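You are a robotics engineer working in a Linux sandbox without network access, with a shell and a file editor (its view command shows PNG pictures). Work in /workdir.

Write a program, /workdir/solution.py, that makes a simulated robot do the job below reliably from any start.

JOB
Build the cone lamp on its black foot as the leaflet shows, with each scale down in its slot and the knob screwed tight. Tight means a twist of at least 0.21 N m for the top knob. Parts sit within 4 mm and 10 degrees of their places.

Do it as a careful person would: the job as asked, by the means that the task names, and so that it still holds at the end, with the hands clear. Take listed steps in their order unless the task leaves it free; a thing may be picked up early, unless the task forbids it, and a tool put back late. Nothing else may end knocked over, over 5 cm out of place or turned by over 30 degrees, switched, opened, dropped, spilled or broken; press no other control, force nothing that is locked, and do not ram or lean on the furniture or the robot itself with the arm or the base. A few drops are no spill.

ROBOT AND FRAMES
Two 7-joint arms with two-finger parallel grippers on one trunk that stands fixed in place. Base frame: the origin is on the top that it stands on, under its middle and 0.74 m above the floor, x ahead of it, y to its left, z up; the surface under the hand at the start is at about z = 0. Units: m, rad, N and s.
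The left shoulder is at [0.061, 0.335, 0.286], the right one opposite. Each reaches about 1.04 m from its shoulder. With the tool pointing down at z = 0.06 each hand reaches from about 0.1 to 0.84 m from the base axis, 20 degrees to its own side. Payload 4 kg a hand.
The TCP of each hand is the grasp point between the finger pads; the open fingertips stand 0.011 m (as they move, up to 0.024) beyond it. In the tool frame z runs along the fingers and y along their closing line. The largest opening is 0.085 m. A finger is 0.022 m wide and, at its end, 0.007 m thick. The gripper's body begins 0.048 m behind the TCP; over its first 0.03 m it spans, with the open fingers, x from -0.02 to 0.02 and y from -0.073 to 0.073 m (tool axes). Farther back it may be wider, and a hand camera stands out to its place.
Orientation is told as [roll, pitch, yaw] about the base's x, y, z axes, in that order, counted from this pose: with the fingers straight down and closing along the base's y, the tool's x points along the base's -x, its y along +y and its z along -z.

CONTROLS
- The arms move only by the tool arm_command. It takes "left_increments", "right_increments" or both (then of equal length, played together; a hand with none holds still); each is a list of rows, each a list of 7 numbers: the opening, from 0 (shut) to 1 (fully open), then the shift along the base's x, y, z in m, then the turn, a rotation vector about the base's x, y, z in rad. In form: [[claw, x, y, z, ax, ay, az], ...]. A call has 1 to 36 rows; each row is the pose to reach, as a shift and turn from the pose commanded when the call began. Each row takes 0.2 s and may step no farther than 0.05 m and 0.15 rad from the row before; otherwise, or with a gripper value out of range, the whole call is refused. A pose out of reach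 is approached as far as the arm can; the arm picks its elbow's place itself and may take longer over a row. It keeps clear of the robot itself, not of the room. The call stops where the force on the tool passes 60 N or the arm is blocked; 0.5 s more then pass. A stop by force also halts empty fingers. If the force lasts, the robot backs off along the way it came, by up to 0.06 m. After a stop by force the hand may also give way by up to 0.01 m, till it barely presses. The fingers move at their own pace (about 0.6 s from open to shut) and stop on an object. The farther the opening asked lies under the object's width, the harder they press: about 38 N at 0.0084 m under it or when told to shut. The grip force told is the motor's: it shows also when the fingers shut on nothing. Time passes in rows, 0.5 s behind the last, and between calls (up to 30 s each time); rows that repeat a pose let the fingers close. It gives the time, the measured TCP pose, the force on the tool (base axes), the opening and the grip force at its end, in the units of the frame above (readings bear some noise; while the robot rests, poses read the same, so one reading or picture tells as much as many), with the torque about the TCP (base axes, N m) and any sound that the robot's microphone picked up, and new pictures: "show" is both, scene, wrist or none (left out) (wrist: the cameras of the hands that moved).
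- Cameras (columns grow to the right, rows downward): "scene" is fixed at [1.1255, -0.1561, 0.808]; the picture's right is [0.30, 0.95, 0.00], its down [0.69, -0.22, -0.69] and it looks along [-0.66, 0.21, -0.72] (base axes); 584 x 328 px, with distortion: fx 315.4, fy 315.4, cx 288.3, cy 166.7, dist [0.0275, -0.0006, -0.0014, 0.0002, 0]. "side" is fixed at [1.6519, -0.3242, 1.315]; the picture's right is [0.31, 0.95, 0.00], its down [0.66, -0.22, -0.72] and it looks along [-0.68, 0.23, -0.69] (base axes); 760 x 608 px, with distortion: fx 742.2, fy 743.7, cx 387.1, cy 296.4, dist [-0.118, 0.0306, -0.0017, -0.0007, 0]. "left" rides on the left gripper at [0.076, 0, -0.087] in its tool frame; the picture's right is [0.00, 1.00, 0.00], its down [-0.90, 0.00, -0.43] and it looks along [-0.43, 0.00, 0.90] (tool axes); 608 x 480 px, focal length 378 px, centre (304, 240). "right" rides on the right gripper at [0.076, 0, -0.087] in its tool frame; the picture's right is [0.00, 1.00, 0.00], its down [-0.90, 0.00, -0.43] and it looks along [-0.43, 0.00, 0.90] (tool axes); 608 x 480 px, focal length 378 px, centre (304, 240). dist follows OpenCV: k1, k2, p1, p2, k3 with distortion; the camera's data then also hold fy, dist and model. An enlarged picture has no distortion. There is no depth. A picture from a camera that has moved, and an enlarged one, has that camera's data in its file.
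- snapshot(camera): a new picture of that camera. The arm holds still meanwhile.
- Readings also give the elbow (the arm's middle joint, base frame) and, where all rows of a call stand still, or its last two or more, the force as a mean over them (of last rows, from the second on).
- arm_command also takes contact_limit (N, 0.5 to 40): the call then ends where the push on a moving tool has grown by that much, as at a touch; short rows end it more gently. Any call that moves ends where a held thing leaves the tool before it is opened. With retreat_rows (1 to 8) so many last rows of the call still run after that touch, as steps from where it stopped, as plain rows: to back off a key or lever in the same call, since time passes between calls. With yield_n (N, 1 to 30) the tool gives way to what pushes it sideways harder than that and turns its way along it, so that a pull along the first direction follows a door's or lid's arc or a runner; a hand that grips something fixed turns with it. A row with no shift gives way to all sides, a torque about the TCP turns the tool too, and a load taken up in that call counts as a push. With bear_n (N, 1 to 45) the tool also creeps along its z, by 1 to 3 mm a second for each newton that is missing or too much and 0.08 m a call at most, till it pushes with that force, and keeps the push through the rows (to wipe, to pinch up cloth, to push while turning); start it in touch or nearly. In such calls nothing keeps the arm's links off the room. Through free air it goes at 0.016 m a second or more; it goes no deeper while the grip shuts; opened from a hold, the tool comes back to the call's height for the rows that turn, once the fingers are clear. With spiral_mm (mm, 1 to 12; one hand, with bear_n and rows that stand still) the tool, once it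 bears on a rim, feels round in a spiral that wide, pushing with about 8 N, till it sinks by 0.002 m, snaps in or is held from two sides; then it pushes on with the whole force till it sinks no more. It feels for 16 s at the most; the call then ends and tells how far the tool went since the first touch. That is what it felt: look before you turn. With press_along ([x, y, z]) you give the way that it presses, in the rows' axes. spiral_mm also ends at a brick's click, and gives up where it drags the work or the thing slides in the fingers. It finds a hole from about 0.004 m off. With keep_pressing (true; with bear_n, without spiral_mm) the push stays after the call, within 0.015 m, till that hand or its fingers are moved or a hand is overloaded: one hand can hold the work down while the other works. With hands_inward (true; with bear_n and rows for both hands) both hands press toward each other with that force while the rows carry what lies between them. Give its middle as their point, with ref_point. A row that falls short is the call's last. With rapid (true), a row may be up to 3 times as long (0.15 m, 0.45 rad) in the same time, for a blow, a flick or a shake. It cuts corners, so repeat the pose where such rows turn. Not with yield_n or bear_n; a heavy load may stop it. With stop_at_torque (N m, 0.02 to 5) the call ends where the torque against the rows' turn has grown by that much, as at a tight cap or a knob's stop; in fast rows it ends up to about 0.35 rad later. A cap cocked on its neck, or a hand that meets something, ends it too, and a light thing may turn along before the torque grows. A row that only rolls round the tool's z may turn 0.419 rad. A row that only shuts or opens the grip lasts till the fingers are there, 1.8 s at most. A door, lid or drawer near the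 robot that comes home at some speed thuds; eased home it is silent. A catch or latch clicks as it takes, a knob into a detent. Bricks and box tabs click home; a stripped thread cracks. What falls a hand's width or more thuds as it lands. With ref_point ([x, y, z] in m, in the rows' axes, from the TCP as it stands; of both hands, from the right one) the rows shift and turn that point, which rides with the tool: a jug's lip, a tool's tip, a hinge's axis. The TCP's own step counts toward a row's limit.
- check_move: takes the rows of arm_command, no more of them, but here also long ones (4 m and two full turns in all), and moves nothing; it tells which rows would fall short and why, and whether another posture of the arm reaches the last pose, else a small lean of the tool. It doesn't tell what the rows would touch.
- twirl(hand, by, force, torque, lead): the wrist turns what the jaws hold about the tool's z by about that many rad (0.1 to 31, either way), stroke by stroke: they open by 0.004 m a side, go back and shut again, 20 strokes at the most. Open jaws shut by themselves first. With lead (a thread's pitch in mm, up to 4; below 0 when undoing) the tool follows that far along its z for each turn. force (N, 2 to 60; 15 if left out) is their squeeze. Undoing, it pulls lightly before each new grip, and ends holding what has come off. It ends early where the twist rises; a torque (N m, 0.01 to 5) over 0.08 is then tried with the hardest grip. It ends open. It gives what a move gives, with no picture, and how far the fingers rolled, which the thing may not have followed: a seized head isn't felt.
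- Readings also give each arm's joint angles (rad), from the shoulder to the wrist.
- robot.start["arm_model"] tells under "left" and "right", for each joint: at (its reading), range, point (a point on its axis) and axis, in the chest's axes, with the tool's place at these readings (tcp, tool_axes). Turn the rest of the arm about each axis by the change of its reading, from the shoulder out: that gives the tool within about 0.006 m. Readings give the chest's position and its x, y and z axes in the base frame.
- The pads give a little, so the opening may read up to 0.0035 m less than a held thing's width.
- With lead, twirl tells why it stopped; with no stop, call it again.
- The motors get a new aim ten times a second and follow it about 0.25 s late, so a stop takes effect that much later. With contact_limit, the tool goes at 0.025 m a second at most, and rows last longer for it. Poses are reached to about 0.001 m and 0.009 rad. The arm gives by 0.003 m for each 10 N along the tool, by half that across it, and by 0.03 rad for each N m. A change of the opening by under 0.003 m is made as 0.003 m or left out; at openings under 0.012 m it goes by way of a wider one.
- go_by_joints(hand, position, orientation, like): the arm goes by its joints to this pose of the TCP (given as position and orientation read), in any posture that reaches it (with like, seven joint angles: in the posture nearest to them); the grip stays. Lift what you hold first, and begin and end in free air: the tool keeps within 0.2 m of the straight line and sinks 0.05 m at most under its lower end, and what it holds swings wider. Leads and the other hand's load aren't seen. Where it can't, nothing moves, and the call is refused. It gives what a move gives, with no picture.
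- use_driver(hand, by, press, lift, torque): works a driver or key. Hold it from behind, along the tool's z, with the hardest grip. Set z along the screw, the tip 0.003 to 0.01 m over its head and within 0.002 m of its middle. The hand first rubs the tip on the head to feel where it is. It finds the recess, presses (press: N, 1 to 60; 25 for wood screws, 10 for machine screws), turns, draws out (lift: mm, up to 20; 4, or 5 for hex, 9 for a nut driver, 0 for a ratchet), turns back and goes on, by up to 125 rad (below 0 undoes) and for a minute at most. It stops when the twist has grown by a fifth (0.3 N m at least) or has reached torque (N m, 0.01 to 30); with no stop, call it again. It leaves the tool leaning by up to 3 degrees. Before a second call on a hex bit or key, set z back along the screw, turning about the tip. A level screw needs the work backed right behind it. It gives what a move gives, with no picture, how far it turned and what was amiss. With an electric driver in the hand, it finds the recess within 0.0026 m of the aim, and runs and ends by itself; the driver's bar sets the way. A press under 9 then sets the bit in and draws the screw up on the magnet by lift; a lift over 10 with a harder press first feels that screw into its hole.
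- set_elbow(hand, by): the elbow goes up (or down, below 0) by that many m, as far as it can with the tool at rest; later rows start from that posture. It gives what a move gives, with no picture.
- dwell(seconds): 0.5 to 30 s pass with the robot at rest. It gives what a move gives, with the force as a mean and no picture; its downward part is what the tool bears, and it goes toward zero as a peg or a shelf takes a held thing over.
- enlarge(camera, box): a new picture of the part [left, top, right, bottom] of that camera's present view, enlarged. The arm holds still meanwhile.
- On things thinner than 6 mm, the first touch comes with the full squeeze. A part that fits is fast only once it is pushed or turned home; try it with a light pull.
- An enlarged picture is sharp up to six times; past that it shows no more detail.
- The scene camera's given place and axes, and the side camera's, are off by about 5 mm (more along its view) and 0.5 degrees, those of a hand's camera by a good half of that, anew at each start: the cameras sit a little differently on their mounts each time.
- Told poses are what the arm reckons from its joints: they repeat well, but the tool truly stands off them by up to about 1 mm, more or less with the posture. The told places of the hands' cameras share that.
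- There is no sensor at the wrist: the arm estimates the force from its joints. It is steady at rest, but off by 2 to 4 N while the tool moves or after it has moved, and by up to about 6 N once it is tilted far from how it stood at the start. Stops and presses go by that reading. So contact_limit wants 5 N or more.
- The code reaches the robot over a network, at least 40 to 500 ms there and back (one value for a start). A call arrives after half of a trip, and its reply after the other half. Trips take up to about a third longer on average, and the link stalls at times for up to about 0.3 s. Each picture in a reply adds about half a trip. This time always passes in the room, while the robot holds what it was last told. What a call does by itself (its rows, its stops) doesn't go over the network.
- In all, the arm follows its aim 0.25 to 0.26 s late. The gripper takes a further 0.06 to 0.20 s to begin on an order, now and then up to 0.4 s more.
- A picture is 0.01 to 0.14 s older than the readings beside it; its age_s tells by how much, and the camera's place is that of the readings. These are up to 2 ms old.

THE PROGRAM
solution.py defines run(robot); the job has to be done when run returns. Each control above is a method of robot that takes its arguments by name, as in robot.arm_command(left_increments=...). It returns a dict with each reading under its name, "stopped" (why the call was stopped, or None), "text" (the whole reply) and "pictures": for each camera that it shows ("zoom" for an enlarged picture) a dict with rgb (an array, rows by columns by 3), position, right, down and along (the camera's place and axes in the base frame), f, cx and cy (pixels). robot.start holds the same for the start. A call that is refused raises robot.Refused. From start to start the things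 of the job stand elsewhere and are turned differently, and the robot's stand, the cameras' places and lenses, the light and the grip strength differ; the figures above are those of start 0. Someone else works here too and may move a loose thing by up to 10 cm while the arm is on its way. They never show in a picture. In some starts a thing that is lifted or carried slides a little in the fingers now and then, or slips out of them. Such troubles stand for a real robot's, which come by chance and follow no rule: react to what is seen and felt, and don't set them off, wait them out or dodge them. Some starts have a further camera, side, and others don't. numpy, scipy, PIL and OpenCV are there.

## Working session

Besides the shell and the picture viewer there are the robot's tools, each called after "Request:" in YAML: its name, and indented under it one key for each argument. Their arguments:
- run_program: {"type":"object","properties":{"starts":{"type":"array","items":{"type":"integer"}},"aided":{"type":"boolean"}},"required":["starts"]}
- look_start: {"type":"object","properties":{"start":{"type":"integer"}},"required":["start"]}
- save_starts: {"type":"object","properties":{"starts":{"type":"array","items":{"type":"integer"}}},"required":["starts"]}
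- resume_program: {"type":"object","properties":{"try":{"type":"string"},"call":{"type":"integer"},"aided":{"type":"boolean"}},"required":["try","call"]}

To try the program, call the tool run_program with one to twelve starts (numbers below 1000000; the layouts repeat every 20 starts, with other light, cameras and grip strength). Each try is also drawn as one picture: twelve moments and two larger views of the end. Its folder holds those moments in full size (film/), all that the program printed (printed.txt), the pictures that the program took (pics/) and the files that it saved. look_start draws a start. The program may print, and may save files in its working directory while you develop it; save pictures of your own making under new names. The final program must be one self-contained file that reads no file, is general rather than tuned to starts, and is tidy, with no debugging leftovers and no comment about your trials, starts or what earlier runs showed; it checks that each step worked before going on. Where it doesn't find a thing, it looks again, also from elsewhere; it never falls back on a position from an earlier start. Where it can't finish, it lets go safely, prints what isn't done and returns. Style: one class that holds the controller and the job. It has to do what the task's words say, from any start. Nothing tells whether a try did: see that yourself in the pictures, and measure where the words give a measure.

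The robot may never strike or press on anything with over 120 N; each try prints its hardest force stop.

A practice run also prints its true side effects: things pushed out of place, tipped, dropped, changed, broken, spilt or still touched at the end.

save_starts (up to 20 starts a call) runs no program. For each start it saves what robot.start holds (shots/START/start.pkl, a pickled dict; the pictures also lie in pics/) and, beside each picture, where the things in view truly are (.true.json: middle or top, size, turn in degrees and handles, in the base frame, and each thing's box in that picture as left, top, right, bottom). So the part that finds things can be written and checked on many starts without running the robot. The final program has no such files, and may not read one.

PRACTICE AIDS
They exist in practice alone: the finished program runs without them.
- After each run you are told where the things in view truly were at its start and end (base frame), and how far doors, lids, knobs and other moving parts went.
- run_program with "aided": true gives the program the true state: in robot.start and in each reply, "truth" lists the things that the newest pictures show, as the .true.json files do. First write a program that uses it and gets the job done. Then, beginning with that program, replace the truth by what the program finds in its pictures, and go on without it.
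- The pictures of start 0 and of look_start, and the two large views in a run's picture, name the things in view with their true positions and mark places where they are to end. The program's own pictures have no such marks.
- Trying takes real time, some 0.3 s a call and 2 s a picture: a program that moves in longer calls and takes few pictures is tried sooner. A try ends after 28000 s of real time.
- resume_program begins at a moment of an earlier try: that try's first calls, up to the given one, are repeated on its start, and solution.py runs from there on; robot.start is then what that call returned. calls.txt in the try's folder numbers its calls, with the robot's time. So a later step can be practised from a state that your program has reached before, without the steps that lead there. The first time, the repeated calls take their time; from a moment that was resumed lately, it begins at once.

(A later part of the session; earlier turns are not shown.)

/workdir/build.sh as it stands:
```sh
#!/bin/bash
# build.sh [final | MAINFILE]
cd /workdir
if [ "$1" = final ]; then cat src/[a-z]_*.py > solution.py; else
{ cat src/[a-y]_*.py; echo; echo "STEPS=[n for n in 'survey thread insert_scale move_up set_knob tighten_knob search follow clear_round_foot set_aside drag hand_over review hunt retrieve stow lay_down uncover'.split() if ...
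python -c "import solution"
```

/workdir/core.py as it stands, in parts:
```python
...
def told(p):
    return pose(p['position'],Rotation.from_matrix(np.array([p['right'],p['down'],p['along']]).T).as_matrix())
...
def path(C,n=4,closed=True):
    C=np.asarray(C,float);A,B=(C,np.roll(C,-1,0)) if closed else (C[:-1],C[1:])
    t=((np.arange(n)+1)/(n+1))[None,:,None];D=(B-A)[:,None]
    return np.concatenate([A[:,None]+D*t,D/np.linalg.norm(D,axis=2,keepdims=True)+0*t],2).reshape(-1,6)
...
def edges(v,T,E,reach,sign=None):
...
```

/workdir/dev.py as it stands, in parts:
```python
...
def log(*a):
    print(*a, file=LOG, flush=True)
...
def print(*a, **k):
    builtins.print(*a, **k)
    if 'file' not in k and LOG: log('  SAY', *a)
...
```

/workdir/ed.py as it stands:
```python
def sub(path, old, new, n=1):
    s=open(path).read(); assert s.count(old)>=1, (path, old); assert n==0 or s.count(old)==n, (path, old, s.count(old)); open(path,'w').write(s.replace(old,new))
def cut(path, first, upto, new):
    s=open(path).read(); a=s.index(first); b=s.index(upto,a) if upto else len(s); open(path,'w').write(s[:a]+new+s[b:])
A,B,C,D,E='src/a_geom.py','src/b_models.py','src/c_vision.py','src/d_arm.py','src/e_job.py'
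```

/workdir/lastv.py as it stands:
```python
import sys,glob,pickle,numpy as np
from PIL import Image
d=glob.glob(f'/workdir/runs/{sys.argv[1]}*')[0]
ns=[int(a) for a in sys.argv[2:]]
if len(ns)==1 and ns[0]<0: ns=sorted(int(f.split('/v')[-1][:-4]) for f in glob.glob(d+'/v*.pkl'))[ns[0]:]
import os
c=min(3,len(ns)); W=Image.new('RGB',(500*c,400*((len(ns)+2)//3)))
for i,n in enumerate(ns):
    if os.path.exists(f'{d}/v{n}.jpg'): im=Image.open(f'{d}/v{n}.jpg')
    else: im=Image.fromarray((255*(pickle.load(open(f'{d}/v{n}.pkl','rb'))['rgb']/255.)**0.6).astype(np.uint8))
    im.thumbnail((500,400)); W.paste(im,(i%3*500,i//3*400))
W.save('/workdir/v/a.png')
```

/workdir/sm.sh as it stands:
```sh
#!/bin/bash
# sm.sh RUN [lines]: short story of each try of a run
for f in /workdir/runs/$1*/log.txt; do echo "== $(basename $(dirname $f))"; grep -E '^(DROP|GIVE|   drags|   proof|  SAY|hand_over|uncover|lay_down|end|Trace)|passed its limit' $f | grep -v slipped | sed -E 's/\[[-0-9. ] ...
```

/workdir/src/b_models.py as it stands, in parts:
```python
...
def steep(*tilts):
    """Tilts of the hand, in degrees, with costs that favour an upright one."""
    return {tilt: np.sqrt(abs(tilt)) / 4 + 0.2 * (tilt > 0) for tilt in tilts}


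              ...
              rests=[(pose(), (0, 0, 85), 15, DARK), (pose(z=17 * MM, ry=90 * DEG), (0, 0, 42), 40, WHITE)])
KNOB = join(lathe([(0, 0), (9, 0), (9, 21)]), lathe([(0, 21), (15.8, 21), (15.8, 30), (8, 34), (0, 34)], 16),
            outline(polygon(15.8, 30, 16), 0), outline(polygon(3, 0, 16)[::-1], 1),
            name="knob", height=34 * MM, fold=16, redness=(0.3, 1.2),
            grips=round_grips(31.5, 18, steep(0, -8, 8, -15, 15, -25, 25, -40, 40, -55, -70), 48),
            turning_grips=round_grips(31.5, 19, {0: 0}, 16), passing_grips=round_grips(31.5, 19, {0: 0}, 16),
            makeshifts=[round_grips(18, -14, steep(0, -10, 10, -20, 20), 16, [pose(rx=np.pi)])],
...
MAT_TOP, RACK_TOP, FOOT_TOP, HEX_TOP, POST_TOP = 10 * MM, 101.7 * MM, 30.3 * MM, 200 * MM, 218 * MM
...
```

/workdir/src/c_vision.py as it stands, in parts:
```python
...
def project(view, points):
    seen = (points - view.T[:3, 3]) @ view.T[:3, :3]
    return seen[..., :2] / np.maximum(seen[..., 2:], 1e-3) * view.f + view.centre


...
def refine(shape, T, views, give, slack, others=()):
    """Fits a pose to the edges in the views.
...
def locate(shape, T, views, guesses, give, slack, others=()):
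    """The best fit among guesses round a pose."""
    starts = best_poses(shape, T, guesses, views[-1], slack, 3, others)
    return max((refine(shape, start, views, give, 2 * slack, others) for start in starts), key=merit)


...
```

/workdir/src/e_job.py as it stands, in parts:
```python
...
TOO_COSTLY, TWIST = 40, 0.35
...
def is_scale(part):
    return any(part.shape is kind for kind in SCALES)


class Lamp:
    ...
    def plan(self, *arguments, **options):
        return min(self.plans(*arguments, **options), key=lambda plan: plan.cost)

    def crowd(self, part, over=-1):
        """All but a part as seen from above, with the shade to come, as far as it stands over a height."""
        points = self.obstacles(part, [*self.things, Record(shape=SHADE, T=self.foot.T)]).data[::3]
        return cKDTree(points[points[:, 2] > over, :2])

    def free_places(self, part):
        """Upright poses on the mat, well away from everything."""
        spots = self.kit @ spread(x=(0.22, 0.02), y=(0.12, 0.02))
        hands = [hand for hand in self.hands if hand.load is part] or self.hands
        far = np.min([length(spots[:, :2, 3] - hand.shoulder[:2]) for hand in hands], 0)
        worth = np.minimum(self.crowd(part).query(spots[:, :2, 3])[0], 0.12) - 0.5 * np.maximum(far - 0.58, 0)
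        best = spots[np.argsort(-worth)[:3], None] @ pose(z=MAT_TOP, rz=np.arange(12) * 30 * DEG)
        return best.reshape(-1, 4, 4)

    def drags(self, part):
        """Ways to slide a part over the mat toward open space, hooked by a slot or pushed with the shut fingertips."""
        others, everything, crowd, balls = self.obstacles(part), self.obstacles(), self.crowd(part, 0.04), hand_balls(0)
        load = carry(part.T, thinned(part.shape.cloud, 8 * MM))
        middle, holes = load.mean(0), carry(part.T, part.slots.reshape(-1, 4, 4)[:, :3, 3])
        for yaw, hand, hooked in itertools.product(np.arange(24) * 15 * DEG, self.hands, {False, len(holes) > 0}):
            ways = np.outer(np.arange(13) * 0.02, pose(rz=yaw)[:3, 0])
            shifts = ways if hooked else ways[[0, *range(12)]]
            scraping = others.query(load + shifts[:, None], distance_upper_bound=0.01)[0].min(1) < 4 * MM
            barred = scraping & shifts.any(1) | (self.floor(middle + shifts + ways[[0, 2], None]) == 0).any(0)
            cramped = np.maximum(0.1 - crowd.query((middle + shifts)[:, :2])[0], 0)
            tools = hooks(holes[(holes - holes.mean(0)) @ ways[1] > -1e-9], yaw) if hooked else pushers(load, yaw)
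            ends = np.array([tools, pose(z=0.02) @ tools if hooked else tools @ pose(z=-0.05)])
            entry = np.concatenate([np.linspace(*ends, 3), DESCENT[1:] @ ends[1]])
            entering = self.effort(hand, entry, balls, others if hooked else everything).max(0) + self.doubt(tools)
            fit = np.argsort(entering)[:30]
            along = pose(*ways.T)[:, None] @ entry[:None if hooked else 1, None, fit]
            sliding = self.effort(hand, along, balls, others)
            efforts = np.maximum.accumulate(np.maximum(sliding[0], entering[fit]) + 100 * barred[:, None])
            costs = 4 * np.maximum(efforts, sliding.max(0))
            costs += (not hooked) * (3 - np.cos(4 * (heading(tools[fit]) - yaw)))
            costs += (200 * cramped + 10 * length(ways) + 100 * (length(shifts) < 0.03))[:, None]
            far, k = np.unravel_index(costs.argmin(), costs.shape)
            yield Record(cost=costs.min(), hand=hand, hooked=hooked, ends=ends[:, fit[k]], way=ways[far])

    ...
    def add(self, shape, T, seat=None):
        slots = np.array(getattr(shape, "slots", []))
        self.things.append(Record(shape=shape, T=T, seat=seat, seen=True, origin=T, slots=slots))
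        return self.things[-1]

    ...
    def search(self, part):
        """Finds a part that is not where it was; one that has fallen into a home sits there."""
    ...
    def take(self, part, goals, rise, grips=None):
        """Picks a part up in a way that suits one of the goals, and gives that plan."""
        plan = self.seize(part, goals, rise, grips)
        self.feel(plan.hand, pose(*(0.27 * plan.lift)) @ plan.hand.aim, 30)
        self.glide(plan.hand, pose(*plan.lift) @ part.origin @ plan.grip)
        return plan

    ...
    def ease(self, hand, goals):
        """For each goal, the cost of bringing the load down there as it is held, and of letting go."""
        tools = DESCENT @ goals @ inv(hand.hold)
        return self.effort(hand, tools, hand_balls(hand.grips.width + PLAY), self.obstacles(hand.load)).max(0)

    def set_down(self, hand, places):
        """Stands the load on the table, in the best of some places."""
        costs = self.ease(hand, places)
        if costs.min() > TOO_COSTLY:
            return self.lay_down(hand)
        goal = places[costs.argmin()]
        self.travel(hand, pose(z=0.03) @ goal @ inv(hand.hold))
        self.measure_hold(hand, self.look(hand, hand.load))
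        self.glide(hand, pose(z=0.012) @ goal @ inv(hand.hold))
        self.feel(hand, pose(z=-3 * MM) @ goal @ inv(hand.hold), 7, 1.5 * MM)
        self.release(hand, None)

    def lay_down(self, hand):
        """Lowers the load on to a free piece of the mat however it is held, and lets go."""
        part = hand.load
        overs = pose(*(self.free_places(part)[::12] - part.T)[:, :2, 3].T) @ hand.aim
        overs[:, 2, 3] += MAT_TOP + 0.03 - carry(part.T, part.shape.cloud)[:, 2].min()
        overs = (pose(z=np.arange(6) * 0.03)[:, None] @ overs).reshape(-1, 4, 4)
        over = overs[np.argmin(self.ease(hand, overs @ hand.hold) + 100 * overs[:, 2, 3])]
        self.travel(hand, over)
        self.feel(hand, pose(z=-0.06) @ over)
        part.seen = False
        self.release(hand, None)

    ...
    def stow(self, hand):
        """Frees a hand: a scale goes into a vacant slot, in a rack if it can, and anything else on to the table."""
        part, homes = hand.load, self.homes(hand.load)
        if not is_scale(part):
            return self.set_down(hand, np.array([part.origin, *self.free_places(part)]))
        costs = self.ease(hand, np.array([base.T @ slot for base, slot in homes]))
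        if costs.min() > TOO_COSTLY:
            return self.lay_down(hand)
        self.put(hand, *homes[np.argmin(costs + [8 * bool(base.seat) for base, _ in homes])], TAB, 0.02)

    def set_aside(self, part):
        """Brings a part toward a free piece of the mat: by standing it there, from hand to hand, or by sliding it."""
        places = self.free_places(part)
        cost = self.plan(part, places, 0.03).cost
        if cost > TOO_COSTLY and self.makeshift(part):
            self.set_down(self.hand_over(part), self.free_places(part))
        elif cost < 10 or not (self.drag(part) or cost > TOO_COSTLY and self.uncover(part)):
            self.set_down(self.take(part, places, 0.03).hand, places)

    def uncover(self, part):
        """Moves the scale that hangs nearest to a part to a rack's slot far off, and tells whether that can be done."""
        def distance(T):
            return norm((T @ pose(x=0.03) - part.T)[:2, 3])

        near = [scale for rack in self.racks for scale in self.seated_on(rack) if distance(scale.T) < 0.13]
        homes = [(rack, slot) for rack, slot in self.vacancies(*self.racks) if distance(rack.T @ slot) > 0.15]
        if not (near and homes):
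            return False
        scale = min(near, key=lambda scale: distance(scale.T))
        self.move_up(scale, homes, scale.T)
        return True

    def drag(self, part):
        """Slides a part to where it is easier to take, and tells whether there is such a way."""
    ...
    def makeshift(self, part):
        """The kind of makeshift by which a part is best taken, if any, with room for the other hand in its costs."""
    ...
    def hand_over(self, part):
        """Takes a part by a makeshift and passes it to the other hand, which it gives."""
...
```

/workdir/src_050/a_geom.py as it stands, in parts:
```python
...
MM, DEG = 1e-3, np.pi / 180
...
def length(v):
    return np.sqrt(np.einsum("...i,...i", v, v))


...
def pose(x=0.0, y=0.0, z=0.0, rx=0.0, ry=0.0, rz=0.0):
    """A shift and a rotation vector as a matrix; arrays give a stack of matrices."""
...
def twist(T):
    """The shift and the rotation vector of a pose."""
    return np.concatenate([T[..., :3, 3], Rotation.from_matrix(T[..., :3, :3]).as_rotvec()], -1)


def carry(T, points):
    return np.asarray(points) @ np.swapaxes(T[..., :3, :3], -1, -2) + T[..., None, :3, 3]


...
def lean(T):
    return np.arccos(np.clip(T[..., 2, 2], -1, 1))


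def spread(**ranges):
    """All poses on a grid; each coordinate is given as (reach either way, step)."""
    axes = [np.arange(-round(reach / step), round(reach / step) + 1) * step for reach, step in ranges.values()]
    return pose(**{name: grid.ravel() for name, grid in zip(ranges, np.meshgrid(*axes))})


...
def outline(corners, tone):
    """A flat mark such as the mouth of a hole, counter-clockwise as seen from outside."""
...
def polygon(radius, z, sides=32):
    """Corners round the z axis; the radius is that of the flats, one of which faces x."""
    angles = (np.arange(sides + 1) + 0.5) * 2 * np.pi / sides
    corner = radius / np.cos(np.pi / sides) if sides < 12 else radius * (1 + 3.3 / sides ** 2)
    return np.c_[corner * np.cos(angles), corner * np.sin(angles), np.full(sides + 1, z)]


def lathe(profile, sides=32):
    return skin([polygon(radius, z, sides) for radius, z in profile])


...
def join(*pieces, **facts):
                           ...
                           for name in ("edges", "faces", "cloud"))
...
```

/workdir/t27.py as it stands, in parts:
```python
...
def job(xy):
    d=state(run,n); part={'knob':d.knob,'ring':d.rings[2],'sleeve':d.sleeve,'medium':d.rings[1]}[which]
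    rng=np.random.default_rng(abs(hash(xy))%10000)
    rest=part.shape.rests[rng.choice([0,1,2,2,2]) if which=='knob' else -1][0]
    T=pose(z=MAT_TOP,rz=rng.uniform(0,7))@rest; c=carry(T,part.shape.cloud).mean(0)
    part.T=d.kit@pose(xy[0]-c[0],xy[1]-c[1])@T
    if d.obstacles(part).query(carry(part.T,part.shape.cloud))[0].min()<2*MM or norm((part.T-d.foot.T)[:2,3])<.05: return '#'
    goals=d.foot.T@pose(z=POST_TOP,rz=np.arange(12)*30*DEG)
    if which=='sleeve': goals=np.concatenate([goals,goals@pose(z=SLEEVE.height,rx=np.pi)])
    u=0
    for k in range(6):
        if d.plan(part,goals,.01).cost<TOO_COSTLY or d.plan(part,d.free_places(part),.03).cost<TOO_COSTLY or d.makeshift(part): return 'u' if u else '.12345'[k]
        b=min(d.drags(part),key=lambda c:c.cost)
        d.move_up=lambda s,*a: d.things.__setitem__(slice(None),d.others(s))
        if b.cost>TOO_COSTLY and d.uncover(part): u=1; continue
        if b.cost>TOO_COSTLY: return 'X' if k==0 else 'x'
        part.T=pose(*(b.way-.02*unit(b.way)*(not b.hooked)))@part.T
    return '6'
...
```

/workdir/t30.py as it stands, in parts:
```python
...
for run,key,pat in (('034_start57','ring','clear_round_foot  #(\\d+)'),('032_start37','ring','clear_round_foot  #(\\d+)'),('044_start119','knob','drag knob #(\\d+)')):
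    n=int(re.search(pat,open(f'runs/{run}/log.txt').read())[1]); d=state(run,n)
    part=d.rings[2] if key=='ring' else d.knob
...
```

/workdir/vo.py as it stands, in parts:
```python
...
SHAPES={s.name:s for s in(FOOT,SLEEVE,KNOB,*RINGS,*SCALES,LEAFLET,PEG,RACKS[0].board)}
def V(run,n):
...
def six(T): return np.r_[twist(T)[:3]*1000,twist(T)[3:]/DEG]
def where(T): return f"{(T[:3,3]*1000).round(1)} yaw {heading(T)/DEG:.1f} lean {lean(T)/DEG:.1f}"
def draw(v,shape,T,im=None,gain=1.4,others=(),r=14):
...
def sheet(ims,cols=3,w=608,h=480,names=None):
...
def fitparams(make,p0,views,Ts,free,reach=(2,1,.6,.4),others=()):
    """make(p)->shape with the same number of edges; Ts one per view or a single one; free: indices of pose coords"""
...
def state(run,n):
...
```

```bash
cd /workdir; ./sm.sh 051 26
```

```text
== 051_start125
 AGAIN: the large scale has slid too far in the fingers.
DROP medium scale lean 0.8 kit [[-308.7 -0.3 256.2]]
 proof medium scale lean 88.3 kit [[-229.6 -11.7 -6.2]] moved 0.9 0.53
 drags medium scale kit [[-229.6 -11.7 -6.2]] cost 118.0 right hooked False way [0. 0. 0.] lean 0
uncover medium scale #447 t=745 cpu=75
 proof medium scale lean 88.4 kit [[-229.9 -11.3 -6.4]] moved 2.3 0.51
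 proof medium scale lean 141.8 kit [[-216.9 -4. 25.4]] moved 0.5 0.65
 drags medium scale kit [[-216.9 -4. 25.4]] cost 19.3 right hooked False way [ 0. -60. 0.] lean 0
 proof medium scale lean 142.1 kit [[-222.9 41.7 25.4]] moved 0.7 0.64
 drags medium scale kit [[-222.9 41.7 25.4]] cost 122.5 right hooked False way [0. 0. 0.] lean 0
uncover medium scale #604 t=1070 cpu=134
 proof medium scale lean 142.0 kit [[-222.8 41.6 25.2]] moved 1.5 0.63
 drags medium scale kit [[-222.8 41.6 25.2]] cost 122.5 right hooked False way [0. 0. 0.] lean 0
uncover medium scale #660 t=1164 cpu=142
 AGAIN: there is no way to take the fallen medium scale.
 proof medium scale lean 141.9 kit [[-223.2 41.8 25.4]] moved 2.5 0.64
 drags medium scale kit [[-223.2 41.8 25.4]] cost 122.3 left hooked False way [0. 0. 0.] lean 62
uncover medium scale #684 t=1210 cpu=150
 AGAIN: there is no way to take the fallen medium scale.
 proof medium scale lean 142.0 kit [[-223. 41.5 25.1]] moved 1.5 0.65
 drags medium scale kit [[-223. 41.5 25.1]] cost 122.4 right hooked False way [0. 0. 0.] lean 0
uncover medium scale #710 t=1260 cpu=156
 AGAIN: there is no way to take the fallen medium scale.
 proof medium scale lean 142.0 kit [[-223. 41.8 25.4]] moved 0.8 0.63
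 drags medium scale kit [[-223. 41.8 25.4]] cost 122.4 right hooked False way [0. 0. 0.] lean 0
uncover medium scale #734 t=1304 cpu=163
== 051_start140
DROP knob lean 0.5 kit [[ 25.6 -130. 55.8]]
 proof knob lean 71.8 kit [[ 17.3 -129.4 16.3]] moved 0.8 0.57
 drags knob kit [[ 17.3 -129.4 16.3]] cost 14.8 right hooked False way [-77.3 -20.7 0. ] lean 25
 proof knob lean 71.0 kit [[ -32.7 -136.6 16.5]] moved 0.6 0.54
 drags knob kit [[ -32.7 -136.6 16.5]] cost 15.2 right hooked False way [-60. 0. 0.] lean 25
 proof knob lean 71.8 kit [[ -71.2 -134.9 16.6]] moved 1.0 0.61
 drags knob kit [[ -71.2 -134.9 16.6]] cost 17.0 right hooked False way [-58. -15.5 0. ] lean 25
 proof knob lean 71.5 kit [[-121. -147.3 16.6]] moved 0.5 0.58
 drags knob kit [[-121. -147.3 16.6]] cost 33.9 left hooked False way [100. -0. 0.] lean 0
 proof knob lean 71.0 kit [[-122.9 -220.3 7.6]] moved 0.0 0.53
 drags knob kit [[-122.9 -220.3 7.6]] cost 520.9 left hooked False way [0. 0. 0.] lean 25
uncover knob #467 t=1030 cpu=265
 proof knob lean 178.2 kit [[-121.1 -201.9 30.4]] moved 3.0 0.53
 AGAIN: there is no way to bring the knob to its place.
 drags knob kit [[-121.1 -201.9 30.4]] cost 521.5 right hooked False way [0. 0. 0.] lean 45
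uncover knob #530 t=1203 cpu=294
 proof knob lean 179.4 kit [[-122.4 -201.7 30. ]] moved 3.5 0.53
DROP large scale lean 0.2 kit [[341.2 99.9 137.1]]
 proof large scale lean 0.2 kit [[340.8 99.6 100.7]] moved 2.9 0.69
DROP medium ring lean 0.0 kit [[ 141.6 -124.8 83.2]]
 proof medium ring lean 0.3 kit [[ 141.9 -126. 8.7]] moved 4.0 0.82
DROP small ring lean 0.2 kit [[-65.8 84.1 250.1]]
 proof small ring lean 0.5 kit [[-63.5 84.3 8.6]] moved 2.8 0.88
 drags knob kit [[-122.4 -201.7 30. ]] cost 526.2 right hooked False way [0. 0. 0.] lean 0
uncover knob #1235 t=2422 cpu=370
 proof knob lean 178.9 kit [[-121.8 -201.6 33.6]] moved 0.7 0.57
== 051_start141
DROP sleeve lean 0.1 kit [[ 1. -40.3 232.1]]
 proof sleeve lean 179.7 kit [[ 0.4 -40. 114.4]] moved 0.3 0.84
DROP large ring lean 0.1 kit [[176.3 84.9 55.3]]
 proof large ring lean 0.2 kit [[175.6 84.6 9.4]] moved 1.7 0.94
DROP medium scale lean 0.8 kit [[-307.8 99.3 228.9]]
 proof medium scale lean 27.9 kit [[-305.2 100.7 108. ]] moved 0.8 0.63
DROP medium scale lean 0.9 kit [[-341.1 99.7 202.2]]
 proof medium scale lean 0.9 kit [[-340.8 99.3 101.4]] moved 3.1 0.71
DROP medium scale lean 0.3 kit [[ -0.8 -3.7 185.2]]
 proof medium scale lean 9.7 kit [[ -1.3 -2.7 169.6]] moved 2.4 0.69
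DROP knob lean 0.3 kit [[-271. 167.8 222.9]]
 proof knob lean 0.1 kit [[-271.9 167.6 9.2]] moved 6.0 0.84
DROP knob lean 0.4 kit [[-271.9 167.3 111.8]]
 proof knob lean 71.2 kit [[-270.9 163.3 17.3]] moved 0.6 0.59
DROP knob lean 71.1 kit [[-269.6 163.8 62.8]]
 proof knob lean 179.6 kit [[-221.9 138.8 43. ]] moved 0.8 0.63
hand_over knob #997 t=1862 cpu=170
 AGAIN: the knob doesn't show in the fingers.
lay_down #1030 t=1937 cpu=174
 AGAIN: the left hand was stopped on its way.
lay_down #1031 t=1947 cpu=174
 proof knob lean 179.9 kit [[ 37.9 121.2 43. ]] moved 1.7 0.62
hand_over knob #1072 t=2029 cpu=177
DROP knob lean 0.3 kit [[198.5 -18.9 250.5]]
 proof knob lean 0.6 kit [[199.4 -20.8 9. ]] moved 0.4 0.87
 SAY The lamp is built and the knob is tight.
== 051_start149
 proof knob lean 0.5 kit [[ -69.5 -121.4 8.3]] moved 1.7 0.86
DROP knob lean 0.5 kit [[ -69.3 -120.9 195.2]]
 proof knob lean 0.9 kit [[ -69.9 -121.3 8.5]] moved 7.5 0.86
DROP large scale lean 10.2 kit [[311.7 2.9 330.1]]
 proof large scale lean 69.9 kit [[185.2 81.3 14.9]] moved 1.5 0.72
hand_over large scale #319 t=574 cpu=72
 SAY The lamp is built and the knob is tight.
end #854 t=1609 cpu=110
== 051_start151
DROP large ring lean 0.1 kit [[175.5 84. 193.8]]
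 proof large ring lean 0.2 kit [[175.9 84.5 9.4]] moved 1.8 0.93
DROP large ring lean 0.1 kit [[175.4 83.2 110.7]]
 proof large ring lean 0.2 kit [[176. 83.8 9.3]] moved 1.9 0.93
 proof large ring lean 0.2 kit [[178. 83.8 9.4]] moved 1.8 0.93
DROP large scale lean 0.3 kit [[ 23.5 -0.6 144.9]]
 proof large scale lean 0.3 kit [[ 23.4 -0.7 124. ]] moved 1.3 0.70
DROP small ring lean 1.2 kit [[ 15. 117.8 249.8]]
 proof small ring lean 0.3 kit [[ 13.7 117.1 9.3]] moved 3.7 0.89
DROP small ring lean 0.2 kit [[ 13.4 117.1 195. ]]
 proof small ring lean 0.6 kit [[ 14.4 115.9 9.2]] moved 3.9 0.89
DROP small ring lean 0.1 kit [[ 13.7 116.9 222.4]]
 proof small ring lean 0.4 kit [[ 15.5 116. 9.4]] moved 3.8 0.89
 proof small ring lean 14.7 kit [[-67.2 87.2 16.5]] moved 4.0 0.87
DROP small scale lean 8.0 kit [[-173.9 103.4 261.4]]
 proof small scale lean 144.8 kit [[-94.7 93.5 26.1]] moved 0.7 0.70
hand_over small scale #982 t=1711 cpu=115
 SAY The lamp is built and the knob is tight.
end #1115 t=2111 cpu=129
== 051_start153
DROP small ring lean 0.5 kit [[-14.3 76. 249.7]]
 proof small ring lean 0.3 kit [[-12.3 75.8 9.6]] moved 0.7 0.92
hand_over knob #128 t=226 cpu=31
DROP knob lean 179.4 kit [[-133.3 232.6 255.4]]
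 proof knob lean 179.4 kit [[-133.4 232.3 34.2]] moved 1.1 0.59
hand_over knob #164 t=285 cpu=36
DROP sleeve lean 0.2 kit [[ 70.1 167.6 54.2]]
 proof sleeve lean 0.1 kit [[ 70.8 167.8 9.1]] moved 0.9 0.87
DROP sleeve lean 0.2 kit [[ 71.1 167. 193.6]]
 proof sleeve lean 89.9 kit [[196.7 155.9 26.9]] moved 4.3 0.80
DROP large ring lean 0.1 kit [[ -0.4 -40.4 231.9]]
 proof large ring lean 0.4 kit [[ -0.1 -40.2 114.7]] moved 0.7 0.89
DROP small ring lean 0.1 kit [[110. -69.9 231.9]]
 proof small ring lean 1.2 kit [[109.8 -66.2 9.5]] moved 5.6 0.87
DROP knob lean 0.6 kit [[ 99.1 -119.2 82.6]]
 proof knob lean 1.6 kit [[ 98. -118.7 8.7]] moved 9.6 0.81
DROP knob lean 0.3 kit [[ 99.2 -120.3 139.2]]
 proof knob lean 70.1 kit [[ 100.6 -122.3 16.9]] moved 0.4 0.54
 drags knob kit [[ 100.6 -122.3 16.9]] cost 13.8 right hooked False way [96.6 25.9 0. ] lean 45
 proof knob lean 71.6 kit [[ 172.1 -104.4 17.2]] moved 0.3 0.58
DROP knob lean 71.3 kit [[ 173. -104.2 62.7]]
 proof knob lean 179.7 kit [[ 138.7 -141.3 43.1]] moved 0.4 0.59
hand_over knob #1117 t=1944 cpu=181
 SAY The lamp is built and the knob is tight.
end #1211 t=2278 cpu=189
== 051_start158
DROP sleeve lean 89.3 kit [[ 84.8 265.3 179.5]]
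 proof sleeve lean 89.5 kit [[175.7 284.1 16.2]] moved 5.6 0.74
DROP sleeve lean 70.4 kit [[ 97.4 256.4 261.9]]
 proof sleeve lean 90.0 kit [[41.7 40. 25.9]] moved 2.9 0.78
DROP sleeve lean 89.5 kit [[40.7 39.6 60.3]]
 proof sleeve lean 90.1 kit [[ 79.5 -34.2 26.4]] moved 1.9 0.77
DROP sleeve lean 0.3 kit [[ -1.3 -39.6 232.3]]
 proof sleeve lean 179.8 kit [[ 0.1 -40.2 114.1]] moved 0.5 0.79
DROP large scale lean 0.2 kit [[340.6 99.7 136.3]]
 proof large scale lean 17.8 kit [[343.4 99.8 106.3]] moved 0.3 0.61
DROP knob lean 0.3 kit [[ 1.4 -40.1 231.8]]
 proof knob lean 0.9 kit [[ -0.1 -39.9 205.1]] moved 0.5 0.84
 SAY The lamp is built and the knob is tight.
end #957 t=2003 cpu=154
== 051_start159
DROP medium ring lean 0.2 kit [[ 124.4 -109.5 111. ]]
 proof medium ring lean 0.2 kit [[ 124.4 -109.3 9. ]] moved 1.7 0.94
DROP small scale lean 0.3 kit [[ 10.7 -56.5 220.2]]
 proof small scale lean 5.2 kit [[ 10.5 -57.1 198. ]] moved 0.9 0.69
 proof knob lean 179.7 kit [[-132. 202.7 34. ]] moved 1.0 0.60
hand_over knob #725 t=1281 cpu=75
 SAY The lamp is built and the knob is tight.
end #819 t=1639 cpu=84
```

```bash
cd /workdir && grep -n "hand_over knob #997" -A24 runs/051_start141/log.txt | cut -c1-210; grep -n "^follow" -B14 -A2 runs/051_start141/log.txt | cut -c1-170 | head -40
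```

```text
629:hand_over knob #997 t=1862 cpu=170
630-    locate knob v149 [ 0.2 -0.6 -1.  -0.5 -0.5  1.7] share 0.68 n 69
631-    feel #1004 True off [-0.1 -0.4 -0.3] F [ 1.   1.4 -1.5] M [-1.1  4.2  2. ]
632-    grip True w 17.7 f 29.7 F [ 1.2  0.9 -1.3]
633-    feel #1006 True off [-0.2  0.3  0.1] F [ 0.7  0.8 -4. ] M [-2.8  1.9 -1.4]
634-    refine held v150 [-0.2 -0.5  0.7 -0.2  0.3 -0. ] share 0.47 n 100
635-    locate held v150 [-1.  -0.5  1.6 -0.4  0.8 -0.1] share 0.57 n 100
636-    locate held v150 [-0.7 -0.5  1.7 -0.4  9.4 -0. ] share 0.57 n 100
637-    locate held v150 [-3.4 -0.4  3.4 -0.5 -5.9 -0.1] share 0.51 n 99
638-    locate held v150 [-4.1 -0.5  7.  -0.  -1.7 -0.1] share 0.43 n 59
639-    locate held v150 [ 0.7 -0.4 -5.9  0.2 -6.5  0.1] share 0.29 n 95
640-    locate knob v151 [  5.7   0.3  -0.6   0.2 -14.   -0.8] share 0.46 n 106
641-    locate knob v152 [ 0.1  1.   2.1  1.8 -5.1  0.8] share 0.40 n 116
642-  SAY Trying again: the knob doesn't show in the fingers.
643-stow  #1019 t=1910 cpu=172
644-    refine held v153 [0.5 0.3 0.4 0.  0.5 0. ] share 0.08 n 48
645-    locate held v153 [-0.7 -0.  -5.6 -0.2 -4.2 -0.1] share 0.23 n 50
646-    locate held v153 [-8.8 -0.3  0.8 -0.2  3.6 -0.1] share 0.15 n 54
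647-    locate held v153 [-9.2 -0.1  0.3 -0.1  1.6  0.2] share 0.12 n 82
648-    locate held v153 [-8.7  0.5 16.9 -0.2  1.6 -0.1] share 0.20 n 100
649-    locate held v153 [ 5.3  0.5 -6.  -0.4  1.6 -0.2] share 0.17 n 70
650-    locate held v153 [-1.9  0.3 21.8 -0.5 -4.6 -0.7] share 0.21 n 100
651-    locate held v153 [ 4.6  0.8 -4.4 -0.5 -6.7 -0.5] share 0.18 n 75
652-    locate held v153 [ 5.1  0.5 14.3  0.  -5.5  0.3] share 0.25 n 82
653-    locate held v153 [ 0.2  0.2 -7.7 -0.9  4.8 -0.4] share 0.25 n 71
721-    refine knob v166 [ 0.  0.  0.  0.  0. -0.] share 0.00 n 0
722-    detect knob v166 [ 592.6 -154.7    9.2] yaw 3.6 lean 0.5 share 0.93 n 96
723-    refine knob v170 [ 0.4  0.  -0.3 -0.3 -0.8  4.9] share 0.58 n 538
724-    locate knob v167 [ 0.2 -0.1 -0.3 -0.5  0.1  0.4] share 0.93 n 133
725-    locate knob v168 [ 0.   0.1 -0.   0.1  0.1  0.3] share 0.92 n 133
726-    locate knob v169 [-0.7 -0.2 -0.2  0.3  0.6  0.3] share 0.92 n 133
727-    locate knob v170 [-1.3 -0.4 -0.2 -0.6  0.6  0.1] share 0.92 n 134
728-   proof knob [ 593.  -154.7    9. ] yaw 8.5 lean 0.6 kit [[199.4 -20.8   9. ]] moved 0.4 0.87
729-   plan knob at [ 593.  -154.7    9. ] yaw 8.5 lean 0.6: right cost 0.0 tool lean 1 lift [ 0.  0. 45.] posture [ 0.   0.9 -1.9]
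730-    locate knob v171 [-0.5  0.3  1.  -0.3  0.3  0.7] share 0.73 n 124
731-    feel #1162 True off [-0.1 -0.5 -0. ] F [-0.1 -1.5  1.2] M [ 2.4 -0.2  0.7]
732-    grip True w 32.0 f 27.6 F [-0.3 -1.6  1.4]
733-    feel #1164 True off [ 0.4 -0.2  0.2] F [-0.7 -1.4 -1.5] M [ 3.1 -2.2 -0.1]
734-    locate small ring v172 [ 3.8 -2.6 -0.  -0.  -0.  -0. ] share 0.11 n 116
735:follow foot #1169 t=2210 cpu=187
736-    locate foot v173 [ -2.1 -10.7  -0.    0.    0.    0.6] share 0.85 n 114
737-    locate small ring v174 [0.7 0.1 0.  0.  0.  0. ] share 0.74 n 113
```

```bash
cd /workdir && sed -n 660,672p runs/051_start141/log.txt | cut -c1-260; awk '$1>=1019 && $1<=1036' runs/051_start141/joints.txt | cut -d'|' -f1,2; python lastv.py 051_start141 150 151 152 153
```

```text
lay_down  #1030 t=1937 cpu=174
  SAY Trying again: the left hand was stopped on its way.
stow  #1031 t=1947 cpu=174
lay_down  #1031 t=1947 cpu=174
    feel #1035 True off [ 0.5 -0.1  1.8] F [ 3.8 -0.3  2. ] M [-1.4  7.1  4.5]
    feel #1036 True off [ 0.9  0.2 -0.2] F [ 3.6 -0.3  0.1] M [-0.4  4.8  5.1]
    feel #1038 True off [ 0.1 -0.6  0.4] F [ 0.6 -0.3 -2.3] M [ 1.   0.9 -0.7]
set_knob  #1039 t=1962 cpu=174
search knob #1039 t=1962 cpu=174
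    refine knob v154 [-1.5  2.   1.1  2.8  0.7 -1. ] share 0.90 n 88
    refine knob v154 [ 2.9 -7.4  1.2  0.8 -0.2 -0.2] share 0.10 n 99
    refine knob v154 [ 0.  0.  0.  0.  0. -0.] share 0.00 n 0
    refine knob v154 [ 0.  0.  0.  0.  0. -0.] share 0.00 n 0
1020 right -0.209 0.148 -0.161 1.772 -1.087 1.44 1.737 | 0.4184 -0.0787 0.4541 
1021 right -0.176 0.134 0.086 1.415 -0.01 1.593 0.433 | 0.4202 -0.4203 0.4002 
1022 right -0.176 0.134 0.086 1.415 -0.01 1.593 0.433 | 0.4203 -0.42 0.4001 
1023 left 0.072 0.396 0.059 1.948 -1.457 1.56 -0.922 | 0.4206 0.0122 0.4209 
1024 left 0.023 0.354 0.093 1.871 -1.182 1.553 0.017 | 0.4071 0.0609 0.3839 
1025 left -0.079 0.328 0.056 1.772 -0.888 1.527 0.941 | 0.4098 0.1315 0.3463 
1026 left -0.234 0.328 -0.01 1.674 -0.466 1.487 2.264 | 0.4122 0.2666 0.2926 
1027 left -0.26 0.675 -0.049 1.939 -0.559 0.941 2.562 | 0.4117 0.266 0.0827 
1029 left 0.243 0.51 0.155 2.119 -0.312 0.564 2.079 | 0.4073 0.2558 0.0713 
1030 left 0.929 0.599 0.609 2.164 -0.028 0.478 1.525 | 0.4077 0.2526 0.0694 
1031 left 1.052 0.323 0.752 1.696 0.133 1.204 1.546 | 0.4526 0.2342 0.2807 
1032 left 1.054 0.312 0.752 1.677 0.138 1.229 1.548 | 0.453 0.2343 0.2895 
1033 left 0.899 0.824 0.646 0.81 -0.115 1.648 1.499 | 0.5745 0.0475 0.2888 
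1034 left 0.948 0.965 0.62 1.148 -0.173 1.208 1.449 | 0.575 0.0473 0.1099 
1035 left 0.923 1.044 0.578 1.171 -0.192 1.114 1.424 | 0.576 0.0477 0.051 
1036 left 0.925 1.045 0.579 1.171 -0.19 1.114 1.421 | 0.5764 0.048 0.0508 
```

View /workdir/v/a.png

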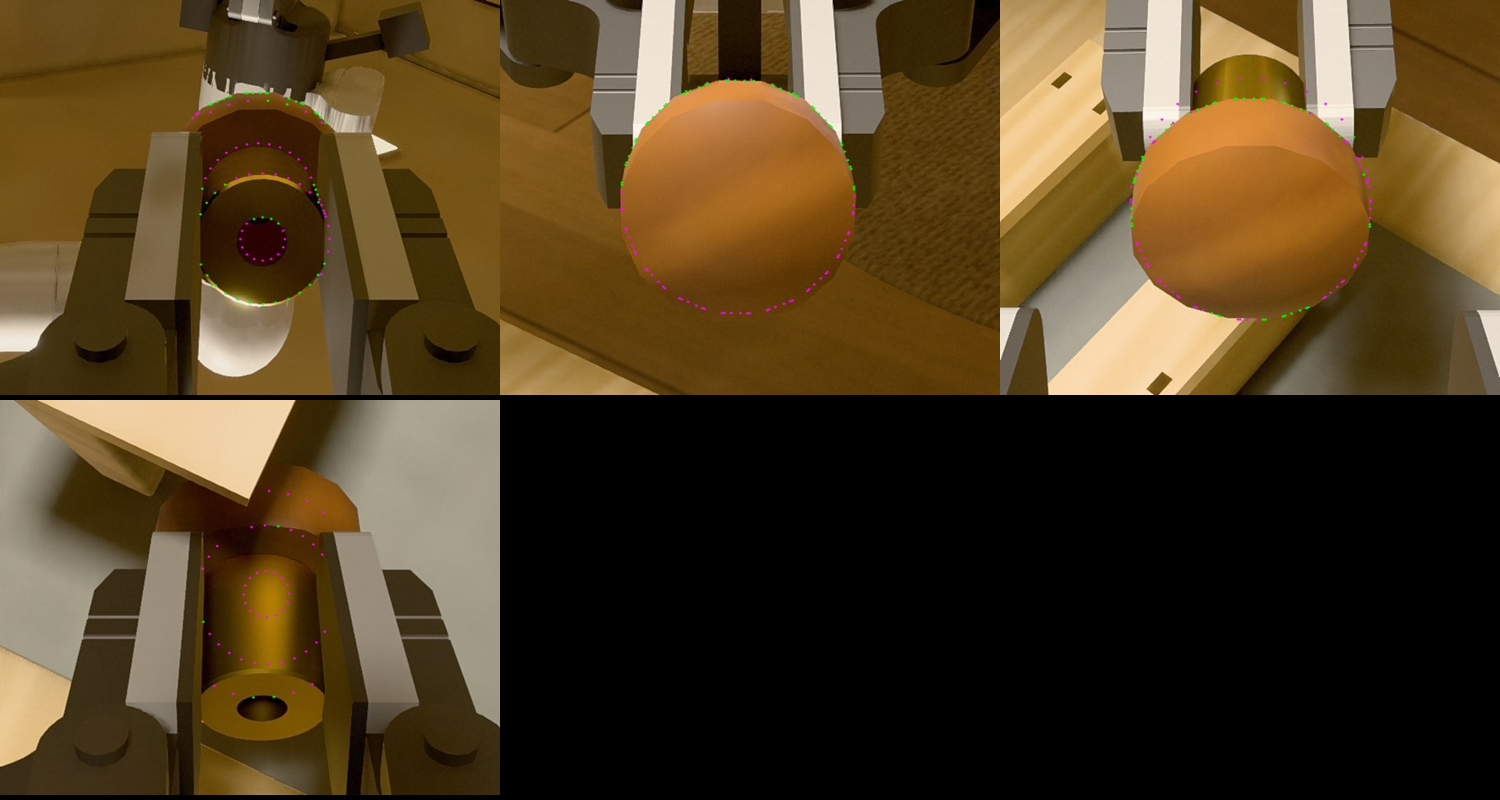

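```bash
cd /workdir && grep -n "proof knob" -B4 runs/051_start153/log.txt | grep -A4 -B4 "172.1" | cut -c1-120 | tail -5; cat > t45.py <<'E'
from vo import *
import re
L=open('runs/051_start153/log.txt').read()
m=re.search(r'locate knob v(\d+)[^\n]*\n[^\n]*\n[^\n]*\n[^\n]*\n   proof knob[^\n]*172\.1',L); n=int(m[1])
vs=[V('051_start153',n+k) for k in range(5)]
T=dict(vs[4].things)['knob']
ims=[]
for v in vs:
    f=locate(KNOB,T,[v],spread(x=(3*MM,MM),y=(3*MM,MM),z=(3*MM,1.5*MM))@T,np.repeat([2*MM,.05],3),MM)
    im=draw(v,KNOB,f.T,r=12); p=project(v,carry(f.T,KNOB.cloud)); a=np.maximum(p.min(0)-20,0).astype(int); b=(p.max(0)+20).astype(int)
    ims.append(cv2.resize(im[a[1]:b[1],a[0]:b[0]],None,fx=3,fy=3,interpolation=cv2.INTER_CUBIC)); print(n,round(f.share,2),six(inv(T)@f.T))
sheet(ims,3,480,400)
E
python t45.py
```

```text
656:   proof knob [ 515.1 -195.3   17.2] yaw 125.7 lean 71.6 kit [[ 172.1 -104.4   17.2]] moved 0.3 0.58
--
678-    locate knob v157 [ 0.9 -0.7  1.6 -2.9 -4.6 -0.6] share 0.54 n 157
679-    locate knob v158 [-0.  0.  0.  0.  0.  0.] share 0.00 n 0
680-    locate knob v159 [-2.2  1.4  3.3  0.6  1.1  0.3] share 0.70 n 157
147 0.66 [ 0.21  0.29 -0.31  0.6  -0.63  0.14]
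147 0.63 [ 1.46  0.1  -0.64  0.04 -0.3   0.28]
147 0.59 [-0.79 -0.15 -0.25 -0.07  0.62  0.5 ]
147 0.57 [-0.85 -0.94 -0.12 -0.52  0.81 -0.93]
147 0.67 [-0.82  0.58 -0.58  0.21 -0.19  0.65]
```

View /workdir/v/a.png

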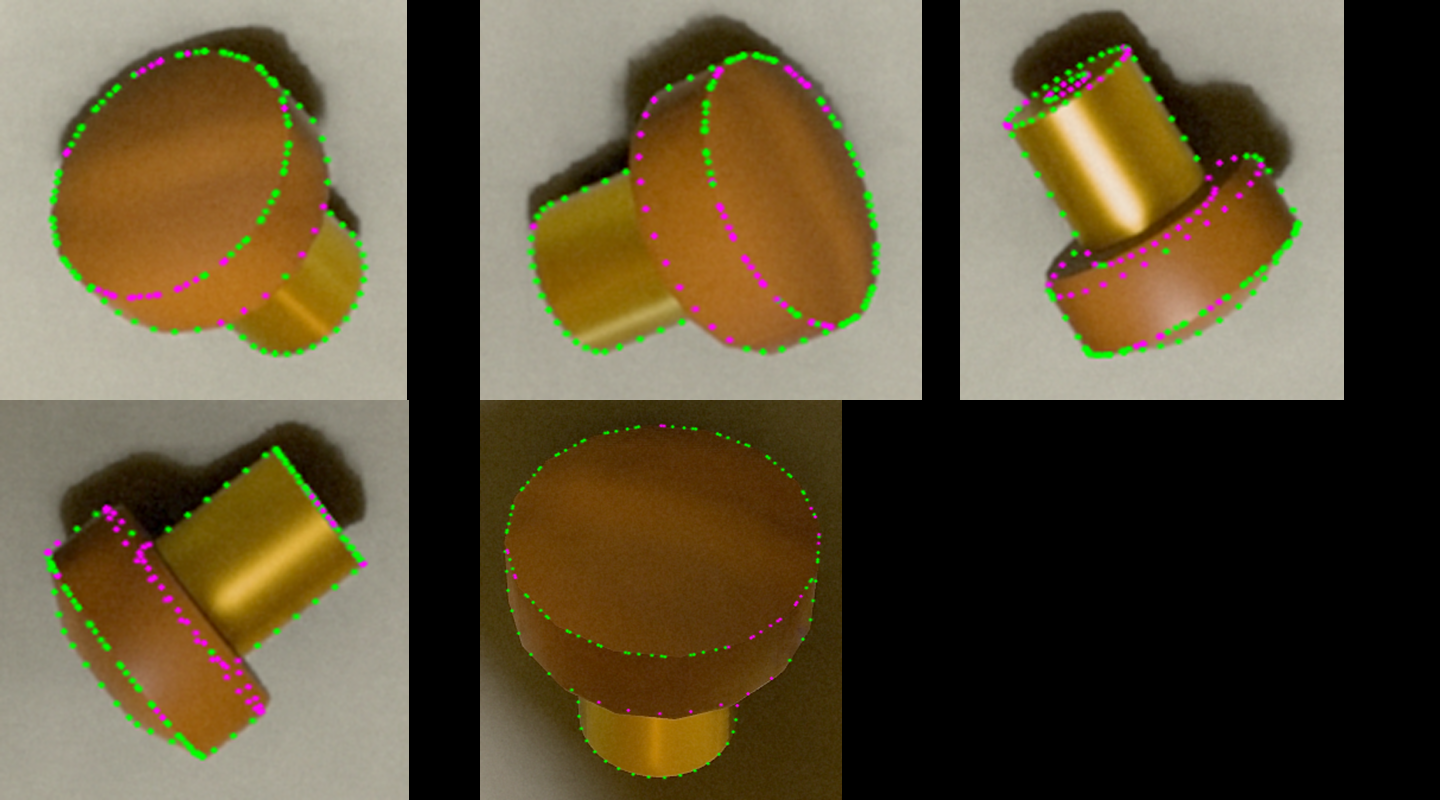

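```bash
cd /workdir && cat > t46.py <<'E'
from vo import *
import re
def make(p):
    rs,zu,R,zr,rd,zd,rh=p
    S=join(lathe([(0, 0), (9, 0), (9, 20)]), lathe([(0, 20), (15.8, 20), (15.8, 30), (8, 34), (0, 34)], 16), outline(polygon(15.8, 30, 16), 0), outline(polygon(3, 0, 16)[::-1], 1))
    E=S.edges.copy(); r=np.hypot(E[:,0],E[:,1])*1000; z=E[:,2]*1000
    k=np.where(r<4,np.where(z<1,rh/3,1),np.where((z<20.01)&(r<10),rs/9,np.where(z>30.01,np.interp(z,[30,34],[R/15.8,rd/8]),R/15.8)))
    E[:,:2]*=k[:,None]; E[:,2]=np.interp(z,[0,20,30,34],[0,zu,zr,zd])/1000; S.edges=E; return S
for run in ('051_start153','051_start140','051_start141'):
    L=open(f'runs/{run}/log.txt').read()
    for m in list(re.finditer(r'locate knob v(\d+)[^\n]*\n[^\n]*\n[^\n]*\n[^\n]*\n   proof knob [^\n]*lean (7|17)\d',L))[:4]:
        n=int(m[1]); vs=[V(run,n+k) for k in range(4)]; T=dict(V(run,n+4).things)['knob']
        scr=[carry(t,SHAPES[nm].faces) for nm,t in vs[0].things if nm!='knob']
        f=refine(KNOB,T,vs,np.repeat([5*MM,.1],3),5*MM,scr)
        if f.share<.3: continue
        p,Ts=fitparams(make,[9,20,15.8,30,8,34,3],vs,[f.T]*4,[0,1,2],others=scr); print(run,n,m[2],p)
E
python t46.py
```

```text
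051_start153 24 17 [ 8.34 17.89 14.16 32.08  8.   34.    3.11]
051_start153 147 7 [ 8.92 18.92 15.8  29.87  8.25 33.71  8.03]
051_start153 157 17 [ 8.62 18.95 14.81 31.21  8.   34.    3.13]
051_start141 135 7 [ 9.1  18.93 15.97 30.25  7.76 34.21  3.27]
051_start141 145 17 [ 8.72 18.78 14.91 31.21  8.   34.    3.16]
051_start141 155 17 [ 8.63 18.96 14.8  31.29  8.   34.    3.17]
```

```bash
cd /workdir && cat > e53.py <<'E'
from ed import *
sub(B,'''lathe([(0, 0), (9, 0), (9, 21)]), lathe([(0, 21), (15.8, 21), (15.8, 30)''','''lathe([(0, 0), (9, 0), (9, 19)]), lathe([(0, 19), (15.8, 19), (15.8, 30)''')
sub(B,"outline(polygon(3, 0, 16)[::-1], 1)","outline(polygon(3.3, 0, 16)[::-1], 1)")
sub(B,"steep(0, -8, 8, -15, 15, -25, 25, -40, 40, -55, -70)","steep(0, -8, 8, -15, 15, -25, 25, -40, 40, -55, 55, -70, 70)")
cut(E,'''    def free_places''','''    def drags''','''    def free_places(self, part):
        """Two sets of poses on the mat, well away from everything: upright ones, and ones tilted as the part lay."""
        spots, holders = self.kit @ spread(x=(0.22, 0.02), y=(0.12, 0.02)), [h for h in self.hands if h.load is part]
        far = np.min([length(spots[:, :2, 3] - hand.shoulder[:2]) for hand in holders or self.hands], 0)
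        worth = np.minimum(self.crowd(part).query(spots[:, :2, 3])[0], 0.12) - 0.5 * np.maximum(far - 0.58, 0)
        upright = (spots[np.argsort(-worth)[:3], None] @ pose(z=MAT_TOP, rz=np.arange(12) * 30 * DEG)).reshape(-1, 4, 4)
        tilt = pose(0, 0, 0, *twist(part.origin if holders else part.T)[3:])
        return upright, upright @ pose(z=-carry(tilt, part.shape.cloud)[:, 2].min()) @ tilt

''')
sub(E,'''    def set_down(self, hand, places):
        """Stands the load on the table, in the best of some places."""
        costs = self.ease(hand, places)
        if costs.min() > TOO_COSTLY:
            return self.lay_down(hand)
''','''    def set_down(self, hand):
        """Sets the load down on a free piece of the mat, upright if the hand can."""
        places = np.concatenate(self.free_places(hand.load))
        costs = self.ease(hand, places) + 15 * (lean(places) > 1e-3)
        if costs.min() > TOO_COSTLY:
            return self.lay_down(hand)
''')
sub(E,"self.free_places(part)[::12]","self.free_places(part)[0][::12]")
sub(E,'''        part, homes = hand.load, self.homes(hand.load)
        if not is_scale(part):
            return self.set_down(hand, np.array([part.origin, *self.free_places(part)]))
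''','''        if not is_scale(hand.load):
            return self.set_down(hand)
        homes = self.homes(hand.load)
''')
cut(E,'''        places = self.free_places(part)
        cost = self.plan''','''    def uncover''','''        for places in self.free_places(part):
            cost = self.plan(part, places, 0.03).cost
            if cost < TOO_COSTLY:
                break
        if cost > TOO_COSTLY and self.makeshift(part):
            self.set_down(self.hand_over(part))
        elif cost < 10 or not (self.drag(part) or cost > TOO_COSTLY and self.uncover(part)):
            self.set_down(self.take(part, places, 0.03).hand)

''')
sub(E,"by standing it there, from hand to hand, or by sliding it","by carrying it there, from hand to hand, or by sliding it")
for f in ('t32.py','t27.py'): sub(f,"d.free_places(part)","np.concatenate(d.free_places(part))")
E
python e53.py && ./build.sh && awk 'length>120{print FILENAME": "FNR}' src/*.py; cat > t47.py <<'E'
from vo import *
import re
runs={}
for f in sorted(glob.glob('runs/0[345]*/log.txt')):
    m=re.search(r'clear_round_foot  #(\d+)',open(f).read()); r=f.split('/')[1]
    if m and int(r[:3])>=32 and os.path.exists(f'runs/{r}/state{m[1]}.pkl'): runs[r]=int(m[1])
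ims=[];names=[];seen=set()
for r,n in sorted(runs.items(),key=lambda a:int(a[0].split('start')[1])%20):
    d=state(r,n); views=[V(r,k) for k in (1,2,3,9,15)]; k=int(r.split('start')[1])%20
    for v in views: v.T=v.told@d.hands[v.hand=='right'].mount
    if k in seen: continue
    seen.add(k)
    x,y=np.meshgrid(np.arange(-.3,.4,.002),np.arange(-.14,-.34,-.002)); P=carry(d.kit,np.stack([x,y,0*x],-1).reshape(-1,3))
    ims.append(cv2.remap(views[3].rgb,project(views[3],P).reshape(*x.shape,2).astype(np.float32),None,cv2.INTER_LINEAR)); names.append(k)
sheet(ims,4,352,102,names)
E
python t47.py
```

```text
Traceback (most recent call last):
  File "/workdir/t47.py", line 9, in <module>
    d=state(r,n); views=[V(r,k) for k in (1,2,3,9,15)]; k=int(r.split('start')[1])%20
                         ~^^^^^
  File "/workdir/vo.py", line 10, in V
    d=pickle.load(open(glob.glob(f'/workdir/runs/{run}*')[0]+f'/v{n}.pkl','rb'));v=Record(**d);v.slopes={}
                  ~~~~^^^^^^^^^^^^^^^^^^^^^^^^^^^^^^^^^^^^^^^^^^^^^^^^^^^^^^^^^
FileNotFoundError: [Errno 2] No such file or directory: '/workdir/runs/033_start37/v1.pkl'
```

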